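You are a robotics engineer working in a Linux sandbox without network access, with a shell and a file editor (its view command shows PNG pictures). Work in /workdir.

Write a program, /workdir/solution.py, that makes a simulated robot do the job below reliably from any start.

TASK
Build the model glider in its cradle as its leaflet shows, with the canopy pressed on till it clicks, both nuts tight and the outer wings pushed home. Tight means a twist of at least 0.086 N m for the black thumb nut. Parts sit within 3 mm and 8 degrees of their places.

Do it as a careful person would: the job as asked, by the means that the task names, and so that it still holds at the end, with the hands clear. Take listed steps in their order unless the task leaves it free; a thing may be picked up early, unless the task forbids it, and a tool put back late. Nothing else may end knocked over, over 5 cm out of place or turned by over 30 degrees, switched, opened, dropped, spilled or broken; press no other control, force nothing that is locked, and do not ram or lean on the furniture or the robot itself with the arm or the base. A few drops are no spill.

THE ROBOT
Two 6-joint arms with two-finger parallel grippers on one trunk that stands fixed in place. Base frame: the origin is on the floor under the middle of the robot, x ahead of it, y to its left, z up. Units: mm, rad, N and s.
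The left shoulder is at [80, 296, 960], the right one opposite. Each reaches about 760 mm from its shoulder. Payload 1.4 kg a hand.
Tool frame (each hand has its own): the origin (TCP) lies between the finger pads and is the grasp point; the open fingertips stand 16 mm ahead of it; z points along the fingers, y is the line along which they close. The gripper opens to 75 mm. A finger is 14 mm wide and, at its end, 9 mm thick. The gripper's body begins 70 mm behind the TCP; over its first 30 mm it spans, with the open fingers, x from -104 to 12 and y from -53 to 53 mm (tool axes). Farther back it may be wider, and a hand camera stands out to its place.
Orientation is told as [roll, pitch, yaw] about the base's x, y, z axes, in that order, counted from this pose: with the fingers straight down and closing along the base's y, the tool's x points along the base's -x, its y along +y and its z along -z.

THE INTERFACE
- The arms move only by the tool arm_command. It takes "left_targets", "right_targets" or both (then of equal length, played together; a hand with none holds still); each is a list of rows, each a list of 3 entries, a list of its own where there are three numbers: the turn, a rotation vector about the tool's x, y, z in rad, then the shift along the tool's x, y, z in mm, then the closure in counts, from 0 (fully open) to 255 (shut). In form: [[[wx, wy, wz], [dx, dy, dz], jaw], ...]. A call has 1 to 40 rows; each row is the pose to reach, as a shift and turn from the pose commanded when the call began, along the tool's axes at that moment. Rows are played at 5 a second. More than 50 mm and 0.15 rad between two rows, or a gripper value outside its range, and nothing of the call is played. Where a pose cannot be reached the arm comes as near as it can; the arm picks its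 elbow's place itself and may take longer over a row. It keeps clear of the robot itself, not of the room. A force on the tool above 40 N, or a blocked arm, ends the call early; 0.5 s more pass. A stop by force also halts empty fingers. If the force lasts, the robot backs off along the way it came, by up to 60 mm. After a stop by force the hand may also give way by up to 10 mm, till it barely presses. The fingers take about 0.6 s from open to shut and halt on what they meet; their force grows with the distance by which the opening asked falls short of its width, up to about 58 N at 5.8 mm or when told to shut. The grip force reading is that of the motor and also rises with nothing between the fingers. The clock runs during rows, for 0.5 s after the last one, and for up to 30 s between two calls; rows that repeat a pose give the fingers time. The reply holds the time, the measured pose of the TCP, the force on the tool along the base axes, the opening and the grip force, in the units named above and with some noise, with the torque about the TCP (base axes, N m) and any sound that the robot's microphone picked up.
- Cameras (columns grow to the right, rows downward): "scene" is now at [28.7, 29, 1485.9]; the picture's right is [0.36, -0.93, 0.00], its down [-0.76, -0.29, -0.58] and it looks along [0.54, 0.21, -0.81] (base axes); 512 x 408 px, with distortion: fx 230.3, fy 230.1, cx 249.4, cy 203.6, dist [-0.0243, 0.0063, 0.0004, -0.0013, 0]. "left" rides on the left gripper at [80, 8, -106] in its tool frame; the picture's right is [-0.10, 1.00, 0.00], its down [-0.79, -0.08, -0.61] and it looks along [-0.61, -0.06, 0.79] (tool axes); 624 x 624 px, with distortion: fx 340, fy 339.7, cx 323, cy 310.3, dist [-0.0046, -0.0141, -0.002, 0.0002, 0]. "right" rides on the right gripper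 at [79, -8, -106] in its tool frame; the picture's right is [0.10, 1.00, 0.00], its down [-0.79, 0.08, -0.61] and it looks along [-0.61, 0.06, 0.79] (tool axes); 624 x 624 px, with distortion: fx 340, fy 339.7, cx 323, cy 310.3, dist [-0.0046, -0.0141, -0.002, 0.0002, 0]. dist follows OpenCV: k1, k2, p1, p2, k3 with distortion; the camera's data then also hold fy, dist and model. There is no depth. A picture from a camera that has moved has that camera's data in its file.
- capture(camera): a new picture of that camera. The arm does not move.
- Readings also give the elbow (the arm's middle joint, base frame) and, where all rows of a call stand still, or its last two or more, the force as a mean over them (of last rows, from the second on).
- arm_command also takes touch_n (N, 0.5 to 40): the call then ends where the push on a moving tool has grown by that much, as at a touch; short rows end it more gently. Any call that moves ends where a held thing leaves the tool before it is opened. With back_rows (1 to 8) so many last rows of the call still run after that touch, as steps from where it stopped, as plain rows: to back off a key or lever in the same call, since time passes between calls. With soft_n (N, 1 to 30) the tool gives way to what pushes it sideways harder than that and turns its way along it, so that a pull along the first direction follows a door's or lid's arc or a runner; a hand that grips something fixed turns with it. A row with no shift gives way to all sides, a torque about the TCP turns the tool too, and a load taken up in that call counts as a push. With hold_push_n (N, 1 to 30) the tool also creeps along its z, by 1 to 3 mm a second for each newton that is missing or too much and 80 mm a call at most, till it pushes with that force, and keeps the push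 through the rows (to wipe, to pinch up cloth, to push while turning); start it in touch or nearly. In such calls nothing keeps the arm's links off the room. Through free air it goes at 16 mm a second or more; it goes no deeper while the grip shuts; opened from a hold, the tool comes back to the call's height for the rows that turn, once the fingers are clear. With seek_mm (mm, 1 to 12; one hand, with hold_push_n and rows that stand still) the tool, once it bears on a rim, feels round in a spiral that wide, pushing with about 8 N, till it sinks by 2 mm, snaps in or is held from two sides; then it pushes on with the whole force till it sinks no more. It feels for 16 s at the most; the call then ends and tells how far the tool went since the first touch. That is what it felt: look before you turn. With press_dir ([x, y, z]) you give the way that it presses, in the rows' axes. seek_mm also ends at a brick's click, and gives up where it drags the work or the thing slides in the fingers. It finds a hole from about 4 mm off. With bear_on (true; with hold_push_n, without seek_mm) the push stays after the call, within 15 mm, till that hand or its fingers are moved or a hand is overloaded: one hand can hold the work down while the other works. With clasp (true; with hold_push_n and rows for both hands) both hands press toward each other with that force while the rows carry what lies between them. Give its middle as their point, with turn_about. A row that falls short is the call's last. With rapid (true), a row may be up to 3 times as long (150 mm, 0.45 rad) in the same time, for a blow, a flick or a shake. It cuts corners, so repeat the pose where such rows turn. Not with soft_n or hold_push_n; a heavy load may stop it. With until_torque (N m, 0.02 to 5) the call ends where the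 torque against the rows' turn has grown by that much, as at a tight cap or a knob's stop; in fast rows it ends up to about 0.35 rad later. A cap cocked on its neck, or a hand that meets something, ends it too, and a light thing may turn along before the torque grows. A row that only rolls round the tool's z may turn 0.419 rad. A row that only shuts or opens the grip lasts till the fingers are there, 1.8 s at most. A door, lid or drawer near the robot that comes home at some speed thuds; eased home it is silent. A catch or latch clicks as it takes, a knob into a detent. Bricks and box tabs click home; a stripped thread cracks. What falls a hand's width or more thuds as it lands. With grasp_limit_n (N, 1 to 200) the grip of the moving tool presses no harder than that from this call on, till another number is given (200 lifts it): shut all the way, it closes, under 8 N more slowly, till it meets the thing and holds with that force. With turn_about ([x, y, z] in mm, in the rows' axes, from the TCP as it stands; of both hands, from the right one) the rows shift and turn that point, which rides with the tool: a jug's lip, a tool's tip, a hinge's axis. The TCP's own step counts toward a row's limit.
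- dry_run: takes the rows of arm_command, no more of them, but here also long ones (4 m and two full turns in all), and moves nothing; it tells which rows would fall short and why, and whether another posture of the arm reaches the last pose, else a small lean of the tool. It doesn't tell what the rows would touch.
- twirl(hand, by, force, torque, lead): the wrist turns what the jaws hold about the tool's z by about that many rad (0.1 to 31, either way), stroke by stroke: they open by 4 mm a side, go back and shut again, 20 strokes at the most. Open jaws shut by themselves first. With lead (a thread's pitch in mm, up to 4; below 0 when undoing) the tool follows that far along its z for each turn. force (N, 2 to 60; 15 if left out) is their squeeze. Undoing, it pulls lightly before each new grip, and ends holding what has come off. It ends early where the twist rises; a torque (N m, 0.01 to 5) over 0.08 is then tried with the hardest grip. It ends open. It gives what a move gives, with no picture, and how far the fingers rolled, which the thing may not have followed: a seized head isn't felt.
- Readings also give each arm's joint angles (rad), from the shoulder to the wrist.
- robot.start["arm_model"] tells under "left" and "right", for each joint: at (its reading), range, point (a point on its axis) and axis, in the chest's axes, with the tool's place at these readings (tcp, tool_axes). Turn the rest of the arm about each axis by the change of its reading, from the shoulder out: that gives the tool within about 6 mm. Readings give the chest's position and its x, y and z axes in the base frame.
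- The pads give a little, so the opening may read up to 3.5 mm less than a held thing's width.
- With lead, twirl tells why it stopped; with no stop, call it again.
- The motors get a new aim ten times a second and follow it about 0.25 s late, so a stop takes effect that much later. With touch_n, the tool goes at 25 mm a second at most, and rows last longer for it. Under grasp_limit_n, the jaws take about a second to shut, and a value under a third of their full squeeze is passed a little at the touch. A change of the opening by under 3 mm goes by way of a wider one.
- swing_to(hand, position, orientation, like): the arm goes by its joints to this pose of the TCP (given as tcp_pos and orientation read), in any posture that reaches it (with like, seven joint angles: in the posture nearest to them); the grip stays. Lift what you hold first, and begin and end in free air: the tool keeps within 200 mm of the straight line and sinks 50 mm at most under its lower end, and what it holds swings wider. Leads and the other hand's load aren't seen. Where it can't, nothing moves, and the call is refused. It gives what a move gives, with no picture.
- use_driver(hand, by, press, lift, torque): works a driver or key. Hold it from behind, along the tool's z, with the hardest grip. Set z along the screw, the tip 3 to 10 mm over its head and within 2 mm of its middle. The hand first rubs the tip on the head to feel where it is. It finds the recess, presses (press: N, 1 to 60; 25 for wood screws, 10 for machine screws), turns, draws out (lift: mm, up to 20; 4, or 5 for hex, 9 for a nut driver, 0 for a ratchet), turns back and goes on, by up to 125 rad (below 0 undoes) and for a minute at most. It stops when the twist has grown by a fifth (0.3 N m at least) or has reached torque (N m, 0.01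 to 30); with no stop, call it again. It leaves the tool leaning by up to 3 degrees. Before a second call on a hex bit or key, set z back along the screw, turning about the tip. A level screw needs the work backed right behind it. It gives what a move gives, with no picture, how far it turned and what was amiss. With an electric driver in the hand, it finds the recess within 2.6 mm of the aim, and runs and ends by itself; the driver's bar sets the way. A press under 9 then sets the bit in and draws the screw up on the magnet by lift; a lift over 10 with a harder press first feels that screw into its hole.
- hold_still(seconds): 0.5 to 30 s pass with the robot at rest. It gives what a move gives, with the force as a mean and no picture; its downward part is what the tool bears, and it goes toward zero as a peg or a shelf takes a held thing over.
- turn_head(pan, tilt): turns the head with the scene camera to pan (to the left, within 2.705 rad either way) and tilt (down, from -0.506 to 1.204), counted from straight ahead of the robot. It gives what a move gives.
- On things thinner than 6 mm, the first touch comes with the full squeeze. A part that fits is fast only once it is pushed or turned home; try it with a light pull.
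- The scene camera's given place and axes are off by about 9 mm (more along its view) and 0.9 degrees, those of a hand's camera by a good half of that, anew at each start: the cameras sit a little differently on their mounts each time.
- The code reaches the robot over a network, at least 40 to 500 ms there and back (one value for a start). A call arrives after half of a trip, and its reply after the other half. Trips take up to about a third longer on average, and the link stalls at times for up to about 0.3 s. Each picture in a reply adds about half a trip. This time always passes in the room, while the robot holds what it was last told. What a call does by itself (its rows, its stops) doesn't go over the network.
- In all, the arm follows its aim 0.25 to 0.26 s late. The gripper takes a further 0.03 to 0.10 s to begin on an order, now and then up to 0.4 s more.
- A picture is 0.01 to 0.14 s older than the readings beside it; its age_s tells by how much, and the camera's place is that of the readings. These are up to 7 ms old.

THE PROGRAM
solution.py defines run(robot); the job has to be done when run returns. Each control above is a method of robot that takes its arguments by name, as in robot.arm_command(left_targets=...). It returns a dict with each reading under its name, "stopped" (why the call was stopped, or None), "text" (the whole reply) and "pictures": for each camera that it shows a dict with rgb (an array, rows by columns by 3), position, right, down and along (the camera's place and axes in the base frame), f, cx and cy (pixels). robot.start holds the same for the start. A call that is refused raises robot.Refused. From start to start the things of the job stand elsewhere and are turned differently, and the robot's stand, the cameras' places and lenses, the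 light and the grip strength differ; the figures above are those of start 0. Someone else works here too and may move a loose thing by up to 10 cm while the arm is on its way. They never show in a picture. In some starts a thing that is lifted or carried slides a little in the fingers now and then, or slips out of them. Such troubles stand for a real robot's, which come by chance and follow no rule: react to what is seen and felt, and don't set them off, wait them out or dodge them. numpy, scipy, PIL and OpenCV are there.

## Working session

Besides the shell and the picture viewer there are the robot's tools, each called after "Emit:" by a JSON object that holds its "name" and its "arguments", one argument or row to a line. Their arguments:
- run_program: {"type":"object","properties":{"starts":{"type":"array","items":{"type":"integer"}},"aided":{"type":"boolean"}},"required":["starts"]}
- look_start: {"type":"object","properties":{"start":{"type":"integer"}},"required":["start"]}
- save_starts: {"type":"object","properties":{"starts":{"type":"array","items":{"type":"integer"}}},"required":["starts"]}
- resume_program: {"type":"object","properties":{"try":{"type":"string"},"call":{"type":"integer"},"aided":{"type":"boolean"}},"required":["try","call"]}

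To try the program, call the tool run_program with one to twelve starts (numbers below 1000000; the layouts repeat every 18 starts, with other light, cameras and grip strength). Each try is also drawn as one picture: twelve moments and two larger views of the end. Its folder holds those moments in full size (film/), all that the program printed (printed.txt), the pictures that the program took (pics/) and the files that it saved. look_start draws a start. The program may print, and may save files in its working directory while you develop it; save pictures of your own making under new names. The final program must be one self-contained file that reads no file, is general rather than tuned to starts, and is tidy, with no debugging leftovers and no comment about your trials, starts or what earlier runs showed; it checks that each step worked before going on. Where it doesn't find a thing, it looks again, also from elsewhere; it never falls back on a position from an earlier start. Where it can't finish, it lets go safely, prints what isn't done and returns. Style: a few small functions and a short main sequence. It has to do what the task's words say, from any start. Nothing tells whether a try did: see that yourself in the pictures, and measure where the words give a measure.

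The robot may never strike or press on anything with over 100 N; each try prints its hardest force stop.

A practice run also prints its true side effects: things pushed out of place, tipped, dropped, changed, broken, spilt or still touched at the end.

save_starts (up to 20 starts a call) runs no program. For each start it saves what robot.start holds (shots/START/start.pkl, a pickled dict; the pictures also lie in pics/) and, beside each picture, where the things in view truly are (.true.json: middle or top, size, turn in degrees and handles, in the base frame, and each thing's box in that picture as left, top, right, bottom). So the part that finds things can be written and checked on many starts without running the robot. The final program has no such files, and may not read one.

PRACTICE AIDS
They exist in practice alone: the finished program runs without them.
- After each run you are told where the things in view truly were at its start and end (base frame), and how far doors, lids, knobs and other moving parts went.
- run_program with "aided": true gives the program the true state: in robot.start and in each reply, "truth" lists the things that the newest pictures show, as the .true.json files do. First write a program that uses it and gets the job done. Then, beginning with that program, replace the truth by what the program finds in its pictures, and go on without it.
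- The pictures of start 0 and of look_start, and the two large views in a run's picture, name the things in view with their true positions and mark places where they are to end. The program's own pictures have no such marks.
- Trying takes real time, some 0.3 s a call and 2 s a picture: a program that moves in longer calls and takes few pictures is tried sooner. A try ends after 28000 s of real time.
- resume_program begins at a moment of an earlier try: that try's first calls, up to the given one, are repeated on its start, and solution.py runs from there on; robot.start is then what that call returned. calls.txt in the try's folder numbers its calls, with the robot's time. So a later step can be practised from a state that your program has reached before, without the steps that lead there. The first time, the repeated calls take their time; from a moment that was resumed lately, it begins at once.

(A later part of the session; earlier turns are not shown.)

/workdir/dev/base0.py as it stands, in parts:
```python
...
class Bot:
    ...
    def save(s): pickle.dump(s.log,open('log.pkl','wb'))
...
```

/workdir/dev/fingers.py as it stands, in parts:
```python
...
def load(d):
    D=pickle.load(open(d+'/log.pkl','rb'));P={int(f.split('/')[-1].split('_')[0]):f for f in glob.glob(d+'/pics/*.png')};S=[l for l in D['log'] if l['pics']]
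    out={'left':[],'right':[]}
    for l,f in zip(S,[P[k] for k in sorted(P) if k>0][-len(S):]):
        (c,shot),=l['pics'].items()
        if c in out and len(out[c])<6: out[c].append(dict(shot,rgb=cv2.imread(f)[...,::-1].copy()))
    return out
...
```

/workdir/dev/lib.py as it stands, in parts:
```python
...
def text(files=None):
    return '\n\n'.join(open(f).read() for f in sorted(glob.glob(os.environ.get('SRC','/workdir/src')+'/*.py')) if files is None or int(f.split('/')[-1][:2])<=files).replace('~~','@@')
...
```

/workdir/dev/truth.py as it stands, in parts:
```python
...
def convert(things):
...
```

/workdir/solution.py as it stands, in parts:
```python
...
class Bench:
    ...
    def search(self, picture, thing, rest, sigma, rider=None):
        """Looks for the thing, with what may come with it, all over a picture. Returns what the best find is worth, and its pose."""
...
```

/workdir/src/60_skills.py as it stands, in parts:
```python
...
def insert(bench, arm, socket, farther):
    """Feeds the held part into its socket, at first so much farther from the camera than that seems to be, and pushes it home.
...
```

```bash
cd /workdir && sed -n 1936,2189p solution.py
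```

```text
def swing(arm, arc, end):
    """Turns the open hand round a nut, to that pose of the arc."""
    start, step = np.argmin([separation(tool, arm.pose) for tool in arc]), max(1, len(arc) // 8)
    arm.glide([*(raised(arc[k], 4.5) for k in range(start, end, step if end > start else -step)), raised(arc[end], 1.5), arc[end]], 110)
    for _ in range(2):
        if separation(arm.pose, arc[end], 30) > 2:
            arm.line_to(arc[end])
    if separation(arm.pose, arc[end], 30) > 6:
        raise Trouble(f'the {arm.name} hand has caught on something')


def hangs_cocked(bench, nut, picture):
    """Whether the nut hangs aslant on the tip of its stud. The fingers set it straight as they shut on it."""
    for turn in HEADINGS:
        nut.place = nut.seat @ pose((0, 0, 1), rz(turn) @ ry(0.4))
        if refit(bench, nut, picture, spread(1.5, 6), 0.55, nut.pose):
            nut.place = nut.seat
            return True
    return False


def reach_for(bench, nut, arm, stroke):
    """Brings the open fingers round the nut on its stud. Returns how far it has yet to go down."""
    easiest = stroke[leeway(arm.solve_roughly(raised(nut.goal @ stroke, 40))).argmax()]
    bench.travel(arm, arm.solve(raised(nut.goal @ easiest, 35)))
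    check_body(bench, nut.body, arm.look(), nut.goal[:3, 3])
    if not refit(bench, nut, arm.picture, spread((0.7, 0.7, 4), 1), 0.35) and not hangs_cocked(bench, nut, arm.picture):
        nut.forget()
        raise Trouble(f'the {nut.name} is not on its stud')
    arm.open_to(28)
    arm.poise(raised(nut.goal @ easiest, 2 - THREAD), DOWNWARD, 1, 2)
    return np.clip(nut.place[2, 3] - nut.seat[2, 3] + THREAD, 0, THREAD)


def turn_nut(nut, arm, arc, sink=0, **options):
    """Takes the nut at the arc's start and turns it toward the arc's end. Returns the turns, and False if a twist ended them."""
    swing(arm, arc, 0)
    arm.open_to(0)
    if not 14 < arm.width < 19:
        raise Trouble(f'the fingers missed the {nut.name}')
    before = arm.pose
    ran_on = arm.glide(raised(arc[[*range(1, len(arc)), -1]], -sink), **options)
    turns = heading(before @ inv(arm.pose)) / (2 * np.pi)
    arm.open_to(27)
    return turns, ran_on


def leave_nut(bench, arm, arc):
    swing(arm, raised(arc, 1.5), leeway(arm.solve_roughly(raised(arc, 40))).argmax())
    let_go(bench, arm, None)


def tighten(bench, nut):
    """Turns the nut down its stud, stroke by stroke, until it has thrice withstood a good twist."""
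    arm, stroke = plan_strokes(bench, nut)
    slack, total, stops = reach_for(bench, nut, arm, stroke), 0, 0
    while stops < 3:
        if total > slack + 4.5:
            raise Trouble(f'the {nut.name} does not come tight')
        arc = raised(nut.goal @ stroke, 0.5 * max(slack - total, 0) - THREAD)
        options = dict(stride=17, until_torque=0.25) if stops else dict(sink=2 * (slack - total > 3), until_torque=0.15)
        turns, ran_on = turn_nut(nut, arm, arc, **options)
        total, stops = total + turns, 0 if ran_on else 1 if turns > 0.1 else stops + 1
    leave_nut(bench, arm, arc)
    nut.place = raised(nut.seat, -THREAD)
    check_heading(bench, bench.parts[nut.clamps], arm.look())


def ease(bench, nut):
    """Undoes the nut by about half a turn."""
    arm, stroke = plan_strokes(bench, nut)
    reach_for(bench, nut, arm, stroke)
    arc = raised(nut.goal @ stroke[::-1], -THREAD)
    for _ in range(1 + 20 // len(arc)):
        turn_nut(nut, arm, arc, stride=17)
    leave_nut(bench, arm, arc)


def set_straight(bench, plate):
    """Turns the wing centre square, while it is loose on its stud and pin, by pushing on its leading edge with the open fingers."""
    _, arm, grip, _ = plan_squaring(bench, plate)
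    bench.travel(arm, arm.solve(raised(plate.goal @ grip.tool, 45)))
    check_body(bench, plate.body, arm.look(), plate.middle)
    arm.open_to(grip.width + ROOM)
    tool = grip.tool
    for _ in range(4):
        arm.poise(plate.goal @ tool, DOWNWARD, 1.5, 2)
        arm.stir(plate.goal @ pose((10, 0, 0)) @ tool, 1.2 * np.eye(3)[1:])
        arm.line_to(plate.goal @ tool)
        check_heading(bench, plate, arm.look())
        if abs(heading(plate.place)) < 0.008:
            break
        tool = pose(turn=rz(-0.6 * heading(plate.place))) @ tool
    take_off(bench, arm)


# ---------------------------------------------------------------- the job

def shift_to_reach(bench, part, in_the_way=False):
    """Moves the part elsewhere, if it is in the way or cannot go to its seat well from where it lies. False if it stays."""
    plan = plan_stopover(bench, part, in_the_way)
    if plan and not plan.arm:
        with suppress(OutOfReach):
            turn_on_rails(bench, part, plan.goal)
    elif plan and part.name == 'fin' and part.on_holder and separation(plan.goal, part.pose) < 60:
        nudge(bench, part, plan.arm, plan.grip, plan.goal)
    elif plan:
        take(bench, part, plan.arm, plan.grip)
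        set_down(bench, plan.arm, Site(plan.goal, part.upright if norm(plan.goal[2] - part.upright[2]) < 0.5 else plan.goal))
    return plan is not None


def find_way(bench, part):
    """A plan that takes the part to its seat. If need be, the part or a neighbour of it is moved first."""
    def plan_way():
        return best_plan(bench.arms, part, part.lying, part.goal @ part.seatings, part.entry, bench.obstacles(part))

    plan = plan_way()
    if (not plan or plan.cost > AWKWARD) and shift_to_reach(bench, part):
        plan = plan_way()
    if not plan and part.name == 'pod' and part.rest is not part.upright and shift_to_reach(bench, part):
        plan = plan_way()
    if plan:
        return plan
    neighbours = [other for other in bench.parts.values() if other is not part and other.parent is None and other.place is not None and not other.holder]
    for other in sorted(neighbours, key=lambda other: min(norm(other.middle - where[:3, 3]) for where in (part.pose, part.goal)))[:2]:
        if hinders(bench, other, part) and shift_to_reach(bench, other, in_the_way=True):
            break
    else:
        part.forget()
    raise Trouble(f'neither arm can bring the {part.name} to its seat')


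def put_on(bench, part):
    """Takes the part and puts it on the glider."""
    plan = find_way(bench, part)
    arm, seating = plan.arm, inv(part.goal) @ plan.goal
    take(bench, part, arm, plan.grip)
    put_in(bench, arm, Socket(part.body, part.seat @ seating, part.depth - seating[2, 3], part.way, part.push * (seating[2, 3] < 1)))
    if part.name == 'canopy' and not arm.clicked:
        part.push += 4
        raise Trouble('the canopy has not clicked')
    let_go(bench, arm, part.body)
    part.place = part.seat @ seating


def fasten(bench, nut):
    """Tightens the nut. If that clamps the wing centre askew, eases the nut, sets the centre straight and tightens anew."""
    plate = bench.parts[nut.clamps]
    tighten(bench, nut)
    for _ in range(2):
        if plate.name == 'wing centre' and abs(heading(plate.place)) > 0.0105:
            ease(bench, nut)
            with suppress(OutOfReach):
                set_straight(bench, plate)
            tighten(bench, nut)


def assemble(bench, part):
    """Mounts the part, and checks that it sits."""
    if isinstance(part.body, Part) and part.body.parent is None:
        assemble(bench, part.body)
    if part.parent is None:
        put_on(bench, part)
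    if 'nut' in part.name:
        fasten(bench, part)
    if part.name == 'tailplane':
        twist_home(bench, part)
    check_seat(bench, part)


def free_hands(bench):
    """Puts back what a hand still holds, and takes the hands off the work."""
    for arm in bench.arms:
        if not arm.holds:
            arm.lose_load()
        if arm.load:
            draw_out(bench, arm)
            set_down(bench, arm, arm.load.origin)
        elif arm.jaw:
            let_go(bench, arm, None)


def find_again(bench, part):
    """Looks for a lost part: at its seat, if it was last seen about there, and then all over the table."""
    seat = apply(part.goal, part.shape.middle)
    if norm((part.last_seen[-1] - seat)[:2]) < 40 + part.depth and not any(norm(miss - seat) < 20 for miss in part.misses):
        part.put(part.goal, part.body)
        with suppress(Trouble):
            check_seat(bench, part)
    if part.place is None:
        if len(part.misses) > 3:
            raise Trouble(f'the {part.name} could not be found')
        bench.survey([part])
        if part.grasped is not None or part.rest is not part.upright:
            pin_down(bench, part)


def persist(step, bench, part, tries):
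    """Does a step. After a trouble, frees the hands, looks for the part if need be, and tries anew."""
    for _ in range(tries):
        try:
            free_hands(bench)
            if part.place is None:
                find_again(bench, part)
            return step(bench, part)
        except Trouble as trouble:
            print(f'Trouble with the {part.name}: {trouble}.')
            last = trouble
            if 'could not be found' in str(trouble):
                break
    raise last


def get_ready(bench):
    """Finds the cradle and the parts, and moves those parts that would be hard to get at later."""
    bench.find_cradle()
    for arm in bench.arms:
        arm.renew_aim()
    for arm in bench.arms:
        bench.calibrate(arm)
    bench.survey(list(bench.parts.values()))
    bench.stand_place = bench.parts['fin'].holder.pose
    for name in ('battery', 'weight', 'canopy', 'wing nut', 'tail nut', 'pod', 'fin', 'tailplane'):
        with suppress(Trouble):
            persist(shift_to_reach, bench, bench.parts[name], 3)


def withdraw(bench):
    """Parks the arms. A part that will not go back to where it was is laid on the table."""
    for _ in range(4):
        with suppress(Trouble):
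            free_hands(bench)
            for arm in bench.arms:
                bench.travel_alone(arm, bench.parking(arm))
            return
        for part in (arm.load for arm in bench.arms if arm.load):
            for spot in free_spots(bench, part)[:1]:
                part.origin = Site(*2 * [pose(spot) @ part.standing(part.pose[:3, :3])])


def run(robot):
    bench = Bench(robot)
    to_do = list(bench.parts.values())
    try:
        get_ready(bench)
        while to_do:
            persist(assemble, bench, to_do[0], 10)
            to_do.pop(0)
    except Trouble as trouble:
        print(f'Stopped, as {trouble}. Not done:', ', '.join(part.name for part in to_do))
    withdraw(bench)
```

```bash
cd /workdir; ls runs/035_start1000/pics | sort -n | tail -6; ls runs/035_start1000/pics | sort -n | head -6; cat runs/035_start1000/pics/$(ls runs/035_start1000/pics | sort -n | grep json | tail -1) | head -c 900
```

```text
1001_left.json
1001_left.png
1003_left.json
1003_left.png
1009_left.json
1009_left.png
000_left.json
000_left.png
000_right.json
000_right.png
000_scene.json
000_scene.png
{"position": [453.8, 170.9, 933.8], "right": [0.992, -0.1186, 0.0438], "down": [-0.0938, -0.4574, 0.8843], "along": [-0.0849, -0.8813, -0.4649], "f": 340.0, "cx": 323.0, "cy": 310.3, "fy": 339.7, "dist": [-0.0046, -0.0141, -0.002, 0.0002, 0], "model": "radial", "age_s": 0.02}
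```

```bash
cd /workdir && cat > dev/tailpics.py <<'E'
import sys,glob,json,re,numpy as np
from PIL import Image,ImageDraw
F={1000:(469,130),1007:(518,-70),1008:(518,130),1001:(469,-20)}
W=Image.new('RGB',(4*320,len(F)*320))
for r,(s,(x,y)) in enumerate(F.items()):
    p=np.array([x+117,y,813.]);c=[]
    for f in glob.glob(f'runs/035_start{s}/pics/*_[lr]*.json'):
        n=int(re.search(r'/(\d+)_',f).group(1));d=json.load(open(f))
        v=p-d['position'];z=v@d['along']
        if z<60: continue
        u,w=d['cx']+d['f']*(v@d['right'])/z,d['cy']+d['f']*(v@d['down'])/z
        if 70<u<550 and 70<w<400 and z<330:c.append((n,f,u,w,z))
    c.sort();c=c[-60:]
    pick=[c[i] for i in np.linspace(0,len(c)-1,4).astype(int)]
    for k,(n,f,u,w,z) in enumerate(pick):
        h=340*45/z
        im=Image.open(f[:-4]+'png').convert('RGB').crop((int(u-h),int(w-h),int(u+h),int(w+h))).resize((320,320),Image.LANCZOS)
        ImageDraw.Draw(im).text((4,4),f'{s} #{n}',fill=(255,255,0));W.paste(im,(320*k,320*r))
W.save('pics/tail035.png')
W=Image.new('RGB',(4*400,3*320))
for i,s in enumerate(range(1000,1012)):
    im=Image.open(sorted(glob.glob(f'runs/035_start{s}/film/11_*'))[0]).convert('RGB')
    w,h=im.size
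    im=im.crop((int(w*.25),int(h*.2),int(w*.8),int(h*.75))).resize((400,320),Image.LANCZOS)
    ImageDraw.Draw(im).text((4,4),str(s),fill=(255,0,0));W.paste(im,(400*(i%4),320*(i//4)))
W.save('pics/ends035.png')
E
python3 dev/tailpics.py; for s in $(seq 1000 1011); do echo $s $(grep -c . runs/035_start$s/printed.txt) $(grep -c -E "Stopped|Traceback" runs/035_start$s/printed.txt) $(cmp runs/035_start$s/solution.py solution.py && echo same); done; awk '{$1="";$2="";$3="";print}' runs/035_start*/calls.txt | cut -c1-100 | sort | uniq -c | sort -rn | head
```

```text
1000 2 0 same
1001 3 0 same
1002 1 0 same
1003 2 0 same
1004 3 0 same
1005 1 0 same
1006 2 0 same
1007 0 0 same
1008 2 0 same
1009 0 0 same
1010 0 0 same
1011 2 0 same
   9035    arm_command
   2717    capture
     24    swing_to
```

View /workdir/pics/tail035.png

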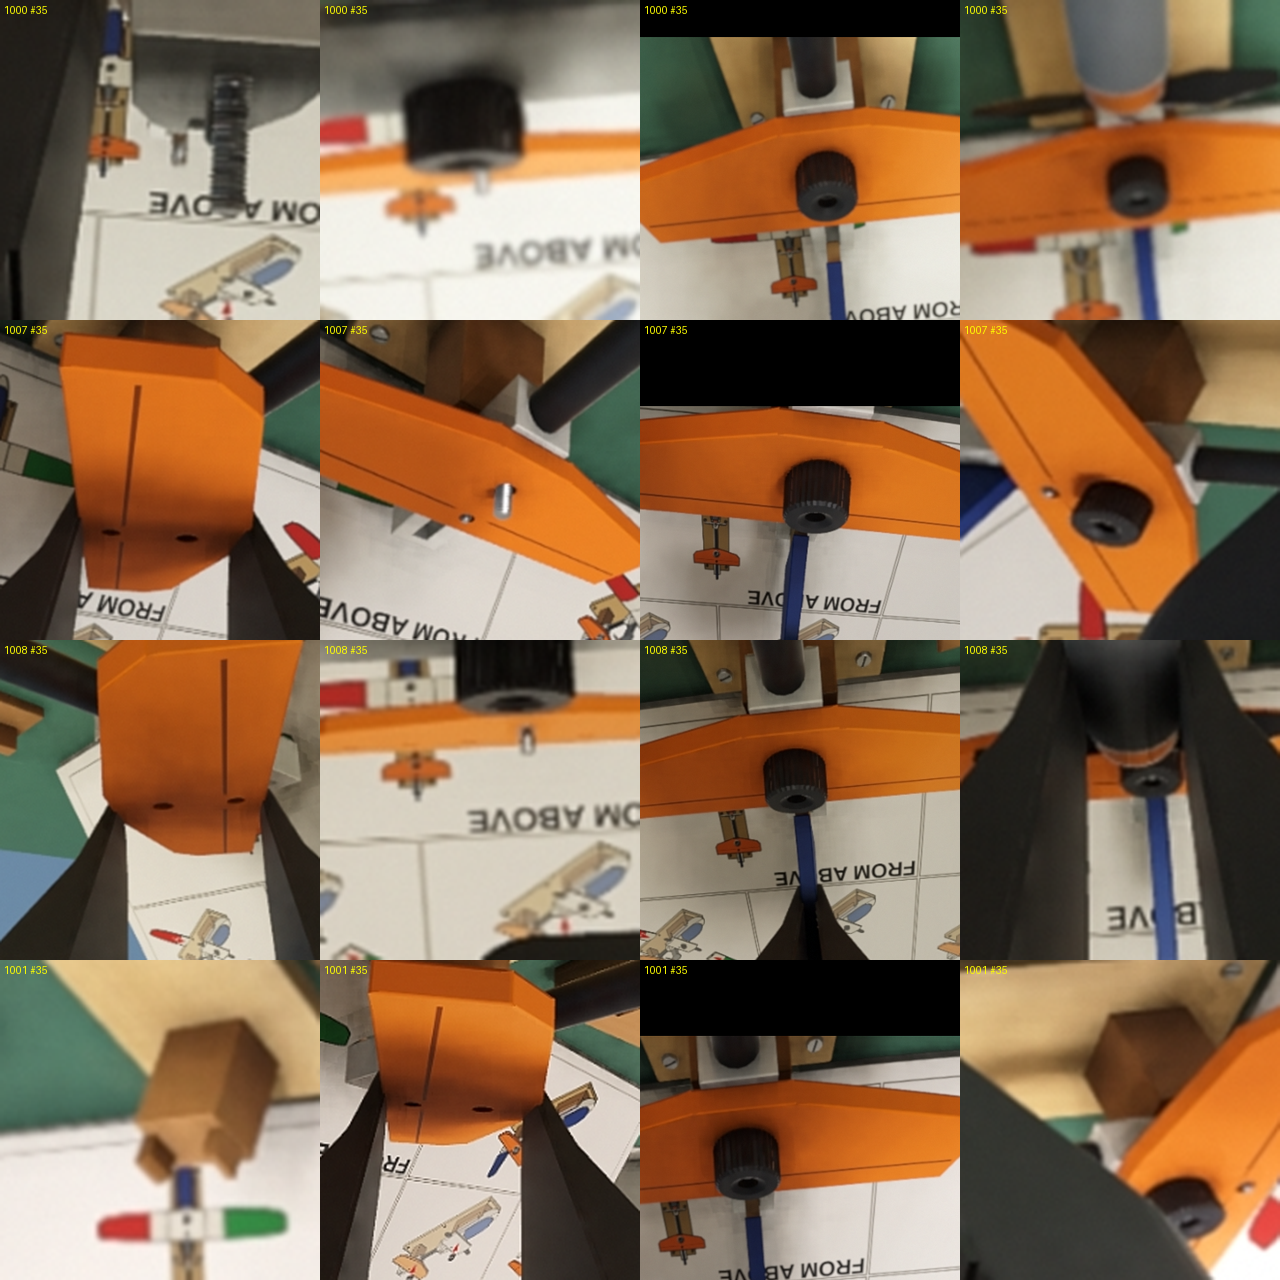

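View /workdir/pics/ends035.png

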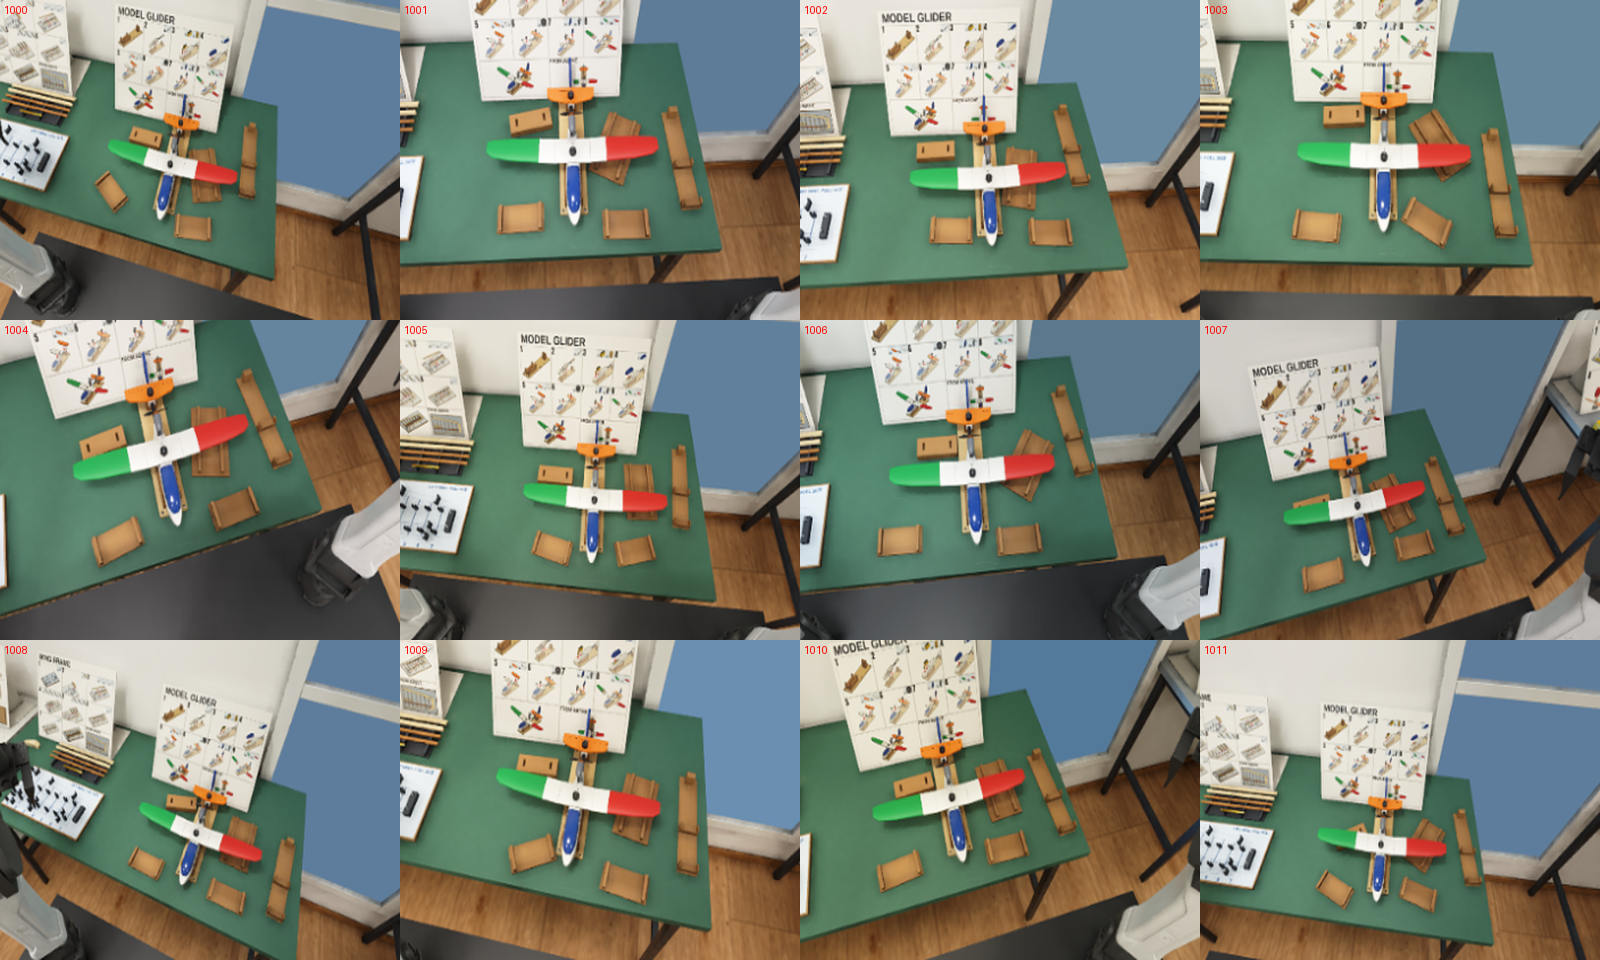

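```bash
cd /workdir && cat > dev/crops.py <<'E'
import sys,glob,json,re,os,numpy as np
from PIL import Image,ImageDraw
def views(run,p,zmax=420,m=50,vmax=440):
    c=[]
    for f in glob.glob(f'runs/{run}/pics/*_[lr]*.json'):
        n=int(os.path.basename(f).split('_')[0]);d=json.load(open(f))
        v=np.array(p,float)-d['position'];z=v@d['along']
        if z<60: continue
        u,w=d['cx']+d['f']*(v@d['right'])/z,d['cy']+d['f']*(v@d['down'])/z
        if m<u<624-m and m<w<vmax and z<zmax:c.append((n,f,u,w,z))
    return sorted(c)
def crop(c,r,size,label=''):
    n,f,u,w,z=c;h=340*r/z
    im=Image.open(f[:-4]+'png').convert('RGB').crop((int(u-h),int(w-h),int(u+h),int(w+h))).resize((size,size),Image.LANCZOS)
    if label is not None: ImageDraw.Draw(im).text((3,3),f'{label} #{n}',fill=(255,0,255))
    return im
def sheet(ims,cols,name):
    s=ims[0].size[0];W=Image.new('RGB',(cols*s,-(-len(ims)//cols)*s))
    for i,im in enumerate(ims):W.paste(im,(s*(i%cols),s*(i//cols)))
    W.save(name)
E
cat > dev/bay.py <<'E'
import sys;sys.path.insert(0,'dev')
from crops import *
F=eval(sys.argv[2]);ims=[]
for s,(x,y) in F.items():
    c=views(f'{sys.argv[1]}_start{s}',(x-112,y,800),260,80,400);good=[]
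    for v in c:
        a=np.asarray(crop(v,30,60,None)).astype(float)
        yel=((a[...,0]>1.8*a[...,2])&(a[...,1]>1.6*a[...,2])&(a[...,1]>0.75*a[...,0])&(a[...,0]>130)).mean()
        dark=(a.max(-1)<60).mean();blue=((a[...,2]>1.4*a[...,0])&(a[...,2]>70)).mean()
        if yel>0.03 and blue<0.02: good.append((v,dark))
    good=[g for g in good if g[1]<0.3] or good
    ims.append(crop(good[-1][0],60,330,s))
sheet(ims,4,'pics/bay.png')
E
python3 dev/bay.py 035 "{1000:(469,130),1001:(469,-20),1002:(518,-70),1003:(468,-20),1004:(418,-70),1005:(419,-20),1006:(418,-20),1007:(518,-70),1008:(518,130),1009:(518,80),1010:(518,-70),1011:(519,31)}"
cat > dev/trb.py <<'E'
import sys;sys.path.insert(0,'dev')
from crops import *
ims=[]
for s,p in eval(sys.argv[2]):
    c=views(f'{sys.argv[1]}_start{s}',p,450,40,480)
    print(s,[v[0] for v in c])
E
python3 dev/trb.py 035 "[(1000,(597,490,751)),(1001,(426,87,769)),(1003,(442,31,769)),(1004,(278,230,752))]" | cut -c1-900
```

```text
1000 [51, 54, 61, 71, 74, 77, 86, 264, 266, 268, 269, 271, 273, 462, 465, 471, 696, 699, 705, 873, 876, 885, 930, 934, 937, 939, 941, 943, 945, 947, 949, 951, 953, 955, 957, 963]
1001 [0, 0, 10, 13, 15, 24, 30, 36, 38, 45, 60, 66, 69, 73, 75, 79, 88, 91, 99, 106, 109, 112, 115, 122, 124, 133, 139, 142, 144, 147, 149, 161, 163, 165, 167, 170, 177, 180, 186, 192, 196, 249, 253, 255, 272, 275, 278, 288, 290, 294, 296, 298, 300, 303, 305, 307, 309, 315, 317, 321, 331, 337, 339, 341, 343, 346, 348, 350, 356, 358, 361, 370, 372, 377, 379, 381, 383, 385, 387, 389, 395, 399, 402, 408, 439, 442, 451, 453, 457, 460, 462, 464, 466, 468, 470, 472, 474, 480, 874, 877, 885, 887, 900, 902, 977, 989, 991, 995, 997, 999, 1001, 1003, 1005, 1007, 1009, 1011, 1013, 1015, 1017, 1019, 1022, 1024, 1026, 1028, 1030, 1032, 1034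, 1036, 1038, 1040, 1049, 1052, 1058, 1060, 1064, 1066, 1068, 1070, 1073, 1075, 1077, 1079, 1081, 1083, 1085, 1091]
1003 [0, 7, 10, 13, 15, 18, 20, 24, 27, 30, 33, 35, 38, 41, 45, 60, 67, 71, 75, 79, 89, 117, 121, 125, 139, 145, 149, 154, 226, 229, 237, 253, 258, 260, 262, 264, 266, 268, 275, 278, 281, 289, 291, 296, 298, 300, 302, 304, 306, 308, 311, 313, 319, 336, 341, 343, 345, 347, 349, 351, 353, 355, 362, 364, 377, 380, 384, 387, 389, 391, 393, 395, 397, 399, 404, 417, 419, 423, 431, 433, 437, 439, 441, 444, 446, 448, 450, 456, 459, 462, 470, 506, 509, 518, 520, 524, 526, 528, 530, 533, 535, 537, 539, 541, 543, 545, 551, 574, 576, 578, 580, 582, 584, 592, 701, 702, 918, 922, 931, 963, 967, 976, 978, 980, 982, 984, 992, 1005, 1007, 1011, 1013, 1015, 1017, 1019, 1021, 1023, 1025, 1027, 1030, 1036, 1039, 1043, 1052, 1054, 1058, 1060, 1062, 1064, 1066, 1068, 1070, 1072, 1074, 1076, 1078, 1080, 1082, 1085, 1087, 1089, 1095]
1004 [0, 62, 68, 148, 150, 152, 155, 165, 185, 188, 198, 230, 234, 244, 274, 277, 286, 331, 342, 344, 346, 348, 350, 353, 355, 367, 383, 385, 387, 389, 391, 394, 396, 398, 400, 402, 404, 406, 408, 415, 418, 430, 795, 799, 807, 809, 813, 815, 816, 818, 820, 822, 824, 826, 828, 830, 832, 835, 837, 839, 841, 843, 845, 851, 886, 888, 890, 892, 894]
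```

View /workdir/pics/bay.png

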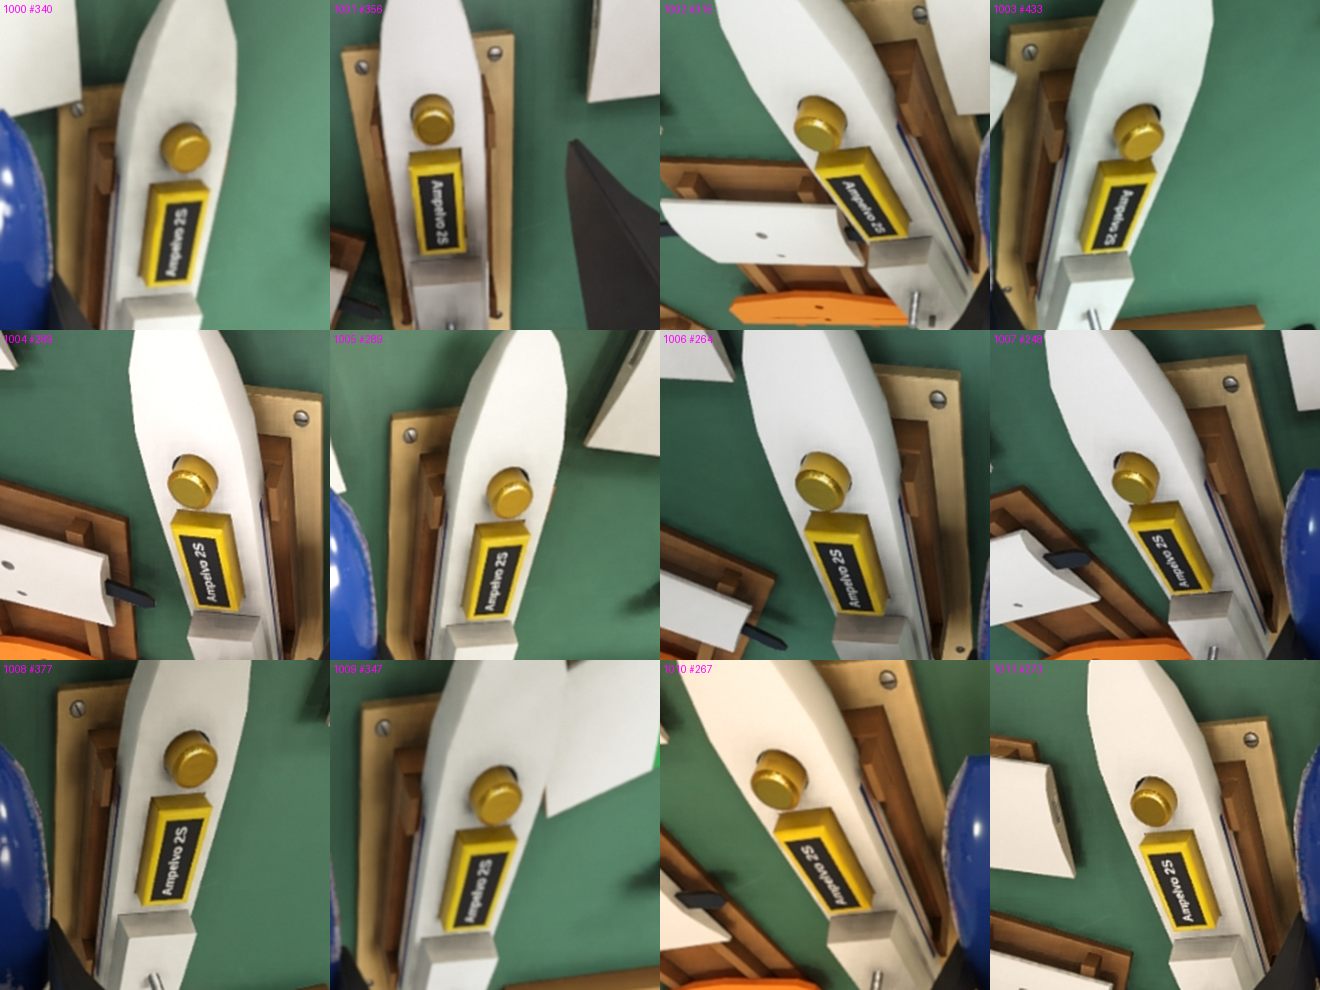

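```bash
cd /workdir; ls pics | grep -i -E "leaf|step" | head -20; sed -n 885,1008p solution.py | cut -c1-190
```

```text
class Part(Thing):
    """A part of the glider. Its seat is its place on the body that takes it; it goes in by its depth, along its way.
    It goes in just as well with any of its turns about the vertical, and at a pinch askew, to be twisted home later.
    It rests on its holder, if it has one, at that height. Should it fall, one of its falls tells which side of it comes to lie lowest."""

    def __init__(self, name, shape, body, seat, depth, spots, yaws=ACROSS,
                 turns=(0,), askew=(), holder=None, height=0, way=(0, 0, -1), push=6, dullness=1, roll=2, hole=None, clamps=None, squeeze=75, tilt_cost=1,
                 falls=(), sidelong=()):
        super().__init__(name, shape)
        surface = np.vstack([shape.points, shape.skin])
        self.grips = [*grips(surface, spots, yaws, tilt_cost), *(grip for holds in sidelong for grip in sidelong_grips(surface, *holds))]
        self.falls = [np.eye(3), *(turn_onto(DOWNWARD, lowest) for lowest in falls)]
        self.turns = np.array([pose(turn=rz(turn)) for turn in turns])
        self.seatings = np.array([*self.turns, *(raised(swivel(angle), PIN) for angle in askew)])
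        self.body, self.seat, self.depth, self.way, self.hole, self.clamps = body, seat, depth, np.array(way, float), hole, clamps
        self.holder, self.upright = holder and Thing(name + "'s holder", holder), pose((0, 0, TABLE + height))
        self.push, self.dullness, self.roll, self.squeeze = push, dullness, roll, squeeze
        self.rest, self.origin, self.grasped = self.upright, None, None
        self.hints, self.last_seen, self.misses, self.seen_from = [], [], [], None

    @property
    def lying(self):
        """Its pose, with the height and slant that its way of resting gives it."""
        shift = self.pose @ inv(self.rest)
        level = pose(turn=rz(heading(shift))) @ self.rest
        return pose((self.middle - apply(level, self.shape.middle)) * (1, 1, 0)) @ level

    @property
    def berth(self):
        return 4 * (self.name == 'pod' and self.parent is None)

    @property
    def on_holder(self):
        return self.holder is not None and self.rest is self.upright

    @property
    def engaged(self):
        """Whether it sticks in its socket, at least part of the way."""
        return norm((self.pose - self.goal)[:3, 3]) < self.depth + 4

    @property
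    def slid(self):
        """Whether it has moved much in the fingers."""
        return separation(inv(self.grasped), inv(self.place), 30) > 6

    @property
    def mishaps(self):
        """The turns and heights in which it may lie after a fall. The pod needs no more than a push for that."""
        if self.grasped is None:
            return [(turn, 0) for turn in self.falls[1:5] if self.name == 'pod']
        on_plate = [(self.falls[0], self.goal[2, 3] - THREAD - TABLE)] if self.clamps and self.body.parent else []
        return [*product(self.falls, {0, 8, self.upright[2, 3] - TABLE}), *on_plate]

    def credit(self, where):
        """How far a find there is to be trusted: less, if that is far from where the part has been, or where it was missed."""
        middle = apply(where, self.shape.middle)
        away = min((norm((middle - seen)[:2]) for seen in self.last_seen), default=0)
        return np.interp(away, (130, 280), (1, 0.8)) * 0.85 ** sum(norm(middle - miss) < 18 for miss in self.misses)

    def standing(self, turn):
        """Its pose, turned so, with its middle over the origin and its lowest point level with it."""
        corners = self.shape.corners @ turn.T
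        return pose(-np.r_[(turn @ self.shape.middle)[:2], corners[:, 2].min()], turn)

    def forget(self, missed=False):
        """Notes that its place is not known. If it was missed there, what looks like it there is trusted less from now on."""
        if self.place is not None:
            self.last_seen.append(self.middle)
            self.misses += [self.middle] * missed
        self.parent = self.place = None

    @property
    def goal(self):
        return (self.body.goal if self.body.parent is None and isinstance(self.body, Part) else self.body.pose) @ self.seat

    @property
    def entry(self):
        """Shifts from the goal that the hand passes through."""
        mouth = self.goal[:3, :3] @ self.way * -(self.depth + 12)
        return [*LIFT[:2], mouth, mouth + (0, 0, 25)]


def glider_parts(cradle):
    """The parts in the order of the leaflet."""
    def by_chord(rear, spans, shallow):
        spots = [(rear, y, floor, abs(y) / 40 + cost) for y, (floor, cost) in product(spans, ((-3, 0), (0.9, shallow)))]
        return dict(spots=spots, yaws=ALONG, height=18, push=4.5)

    def nut(name, plate, x, z):
        return Part(name, nut_shape(), fuselage, pose((x, 0, z + THREAD)), 3.5, [(0, 0, 1.3, 0)], AROUND,
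                    turns=AROUND, push=3.5, hole=pose(), clamps=plate, squeeze=3)

    def wing(colour, side):
        rails = [box(-30, 30, side * y0, side * y1, -18, top) for y0, y1, top in ((13, 133, -12), (19, 27, 0), (119, 127, 0))]
        spots = [(28, side * y, floor, cost) for y, floor, cost in ((10, -3, 0), (38, -3, 0.5), (60, -3, 1), (38, 1, 1.5), (10, 1, 1.5), (60, 1, 2))]
        return Part(colour + ' wing', wing_shape(colour, side), centre, pose((0, side * 45.6, -0.3), rx(side * DIHEDRAL)), 25, spots, ALONG,
                    holder=Shape([('', rail) for rail in rails]), height=18, way=(0, -side, 0), push=9,
                    sidelong=[([(0, side * y, -5) for y in (38, 60, 82)], [(0.96, 0, 0.28), (0.96, 0, -0.28)], 1)])

    by_ends = [([(0, 0, z) for z in (4, 11, 18, 21)], [(1, 0, 0)], 0.5)]
    fuselage = Part('fuselage', fuselage_shape(), cradle, pose((4.6, 0, 29.8)), 9.5, [(20, 0, 13, 0), (-5, 0, 13, 0.5), (-25, 0, 13, 1)],
                    holder=trestle_shape(), height=16)
    centre = Part('wing centre', centre_shape(), fuselage, pose((29.5, 0, 45.7)), 17.5,
                  holder=rack_shape(-41, 130, 50, 30), **by_chord(28, (20, -20, 40, -40), 2))
    parts = [fuselage,
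             Part('battery', battery_shape(), fuselage, pose((-34.65, 0, 15.7)), 14, [(0, 0, 16.5, 0)], turns=ACROSS,
                  falls=SIDES[:1], sidelong=by_ends),
             Part('weight', weight_shape(), fuselage, pose((-68.6, 0, 16.2)), 13.5, [(0, 0, 16.5, 0)], AROUND, turns=AROUND,
                  falls=SIDES[:1], sidelong=by_ends),
             Part('canopy', canopy_shape(), fuselage, pose((-50, 0, 29.8)), 11, [(8, 0, 2.5, 0)], push=10),
             Part('tailplane', tailplane_shape(), fuselage, pose((182.25, 0, 31.5)), 13.5, holder=rack_shape(-128, 43, 50, 30),
                  hole=TAIL_HOLE, askew=np.outer((0.35, 0.6, 0.85, 1.1), (1, -1)).flat, **by_chord(21, (0, 7, -7), 0.6)),
             centre, nut('wing nut', 'wing centre', 19.3, 55.7), nut('tail nut', 'tailplane', 175.05, 37.3),
             Part('fin', fin_shape(), fuselage, pose((216.9, 0, 31.5)), 11, [(8, 0, 22, 0), (13, 0, 35, 0.2), (3, 0, 22, 0.5), (7, 0, 35, 0.6), (11, 0, 42, 0.9)], holder=stand_shape(), heigh
                  falls=SIDES, sidelong=[([(x, y, z) for (x, z), y in product(((12, 22), (15, 35)), (2.5, -2.5))], [(0.98, 0, -0.2)], 0)]),
             Part('pod', pod_shape(), fuselage, pose((74.1, 0, 33.7)), 12, [(-1, 0, 42, 0)], dullness=1.25, roll=7, tilt_cost=3,
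                  falls=[(-0.51, 0.845, -0.15), (-0.51, -0.845, -0.15), (0.9, 0.2, -0.38), (0.9, -0.2, -0.38), (-0.96, 0, -0.29)],
                  sidelong=[([(0, 0, 29)], [UP], 0.5), *(([(22.1, 23 * side, 48.75)], [(0.94, 0, -0.34 * side)], 0.3) for side in (1, -1))]),
             wing('green', 1), wing('red', -1)]
    return {part.name: part for part in parts}
```

```bash
cd /workdir && cat > dev/trb.py <<'E'
import sys;sys.path.insert(0,'dev')
from crops import *
ims=[]
for s,p,ns in eval(sys.argv[2]):
    c={v[0]:v for v in views(f'{sys.argv[1]}_start{s}',p,450,40,480)}
    ims+=[crop(c[n],120,200,s) for n in ns]
sheet(ims,8,'pics/trb.png')
E
python3 dev/trb.py 035 "[(1000,(597,490,751),(51,61,77,86,264,266,269,273)),(1001,(426,87,769),(10,60,79,88,91,99,106,109,112,115,122,124,133,139,144,161)),(1003,(442,31,769),(10,60,79,89,117,121,125,139)),(1004,(278,230,752),(0,62,68,148,150,155,165,185))]"
```

```text
(no output)
```

View /workdir/pics/trb.png

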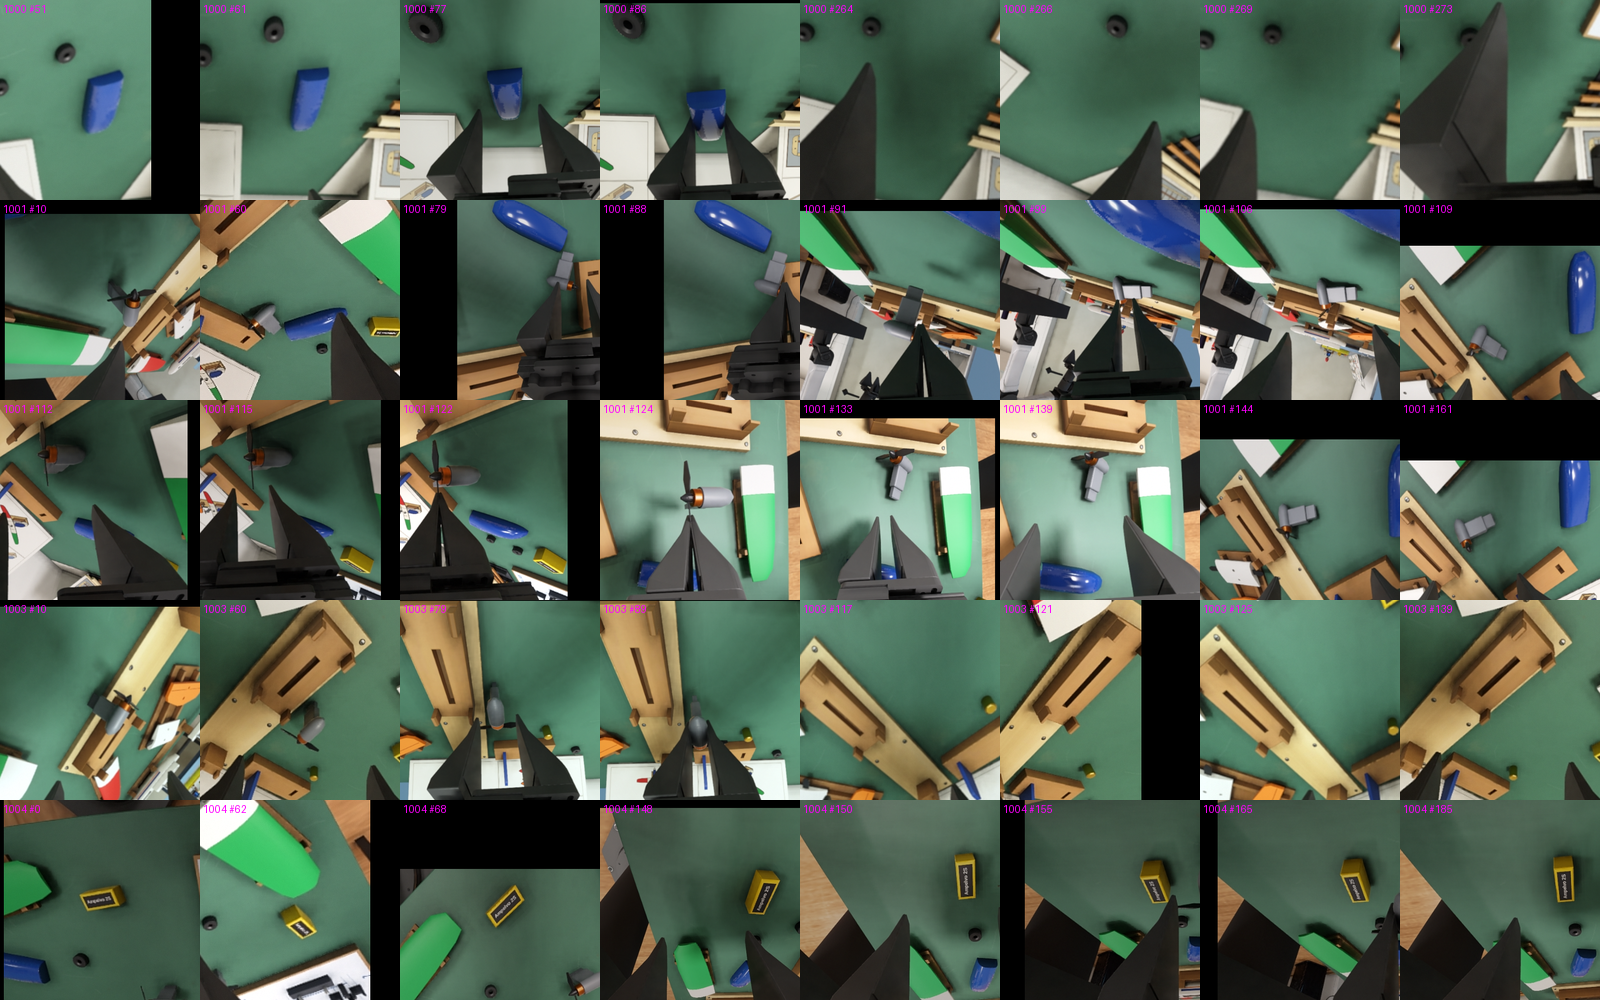

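```bash
cd /workdir && ls pics | head -80 | tr '\n' ' '; cat > dev/leaf.py <<'E'
import sys;sys.path.insert(0,'dev')
from crops import *
F={1000:(469,130),1001:(469,-20),1002:(518,-70),1003:(468,-20),1004:(418,-70),1005:(419,-20),1006:(418,-20),1007:(518,-70),1008:(518,130),1009:(518,80),1010:(518,-70),1011:(519,31)}
best=[]
for s,(x,y) in F.items():
    p=(x-64+229+150*0.6+20,y-30,740+190*0.8)
    best+=[(v[4],s,v) for v in views(f'035_start{s}',p,500,90,400)]
best.sort(key=lambda b:b[0]);seen={};ims=[]
for z,s,v in best:
    if seen.get(s,0)<1: seen[s]=1;ims.append(crop(v,110,520,s));print(s,v[0],int(z))
sheet(ims[:6],3,'pics/leaf035.png')
E
python3 dev/leaf.py
```

```text
bay.png ends035.png tail035.png trb.png 1010 321 216
1002 352 230
1006 926 230
1005 754 233
1004 734 235
1000 849 238
1008 966 239
1007 811 242
1009 963 244
1003 748 247
1011 950 250
1001 870 251
```

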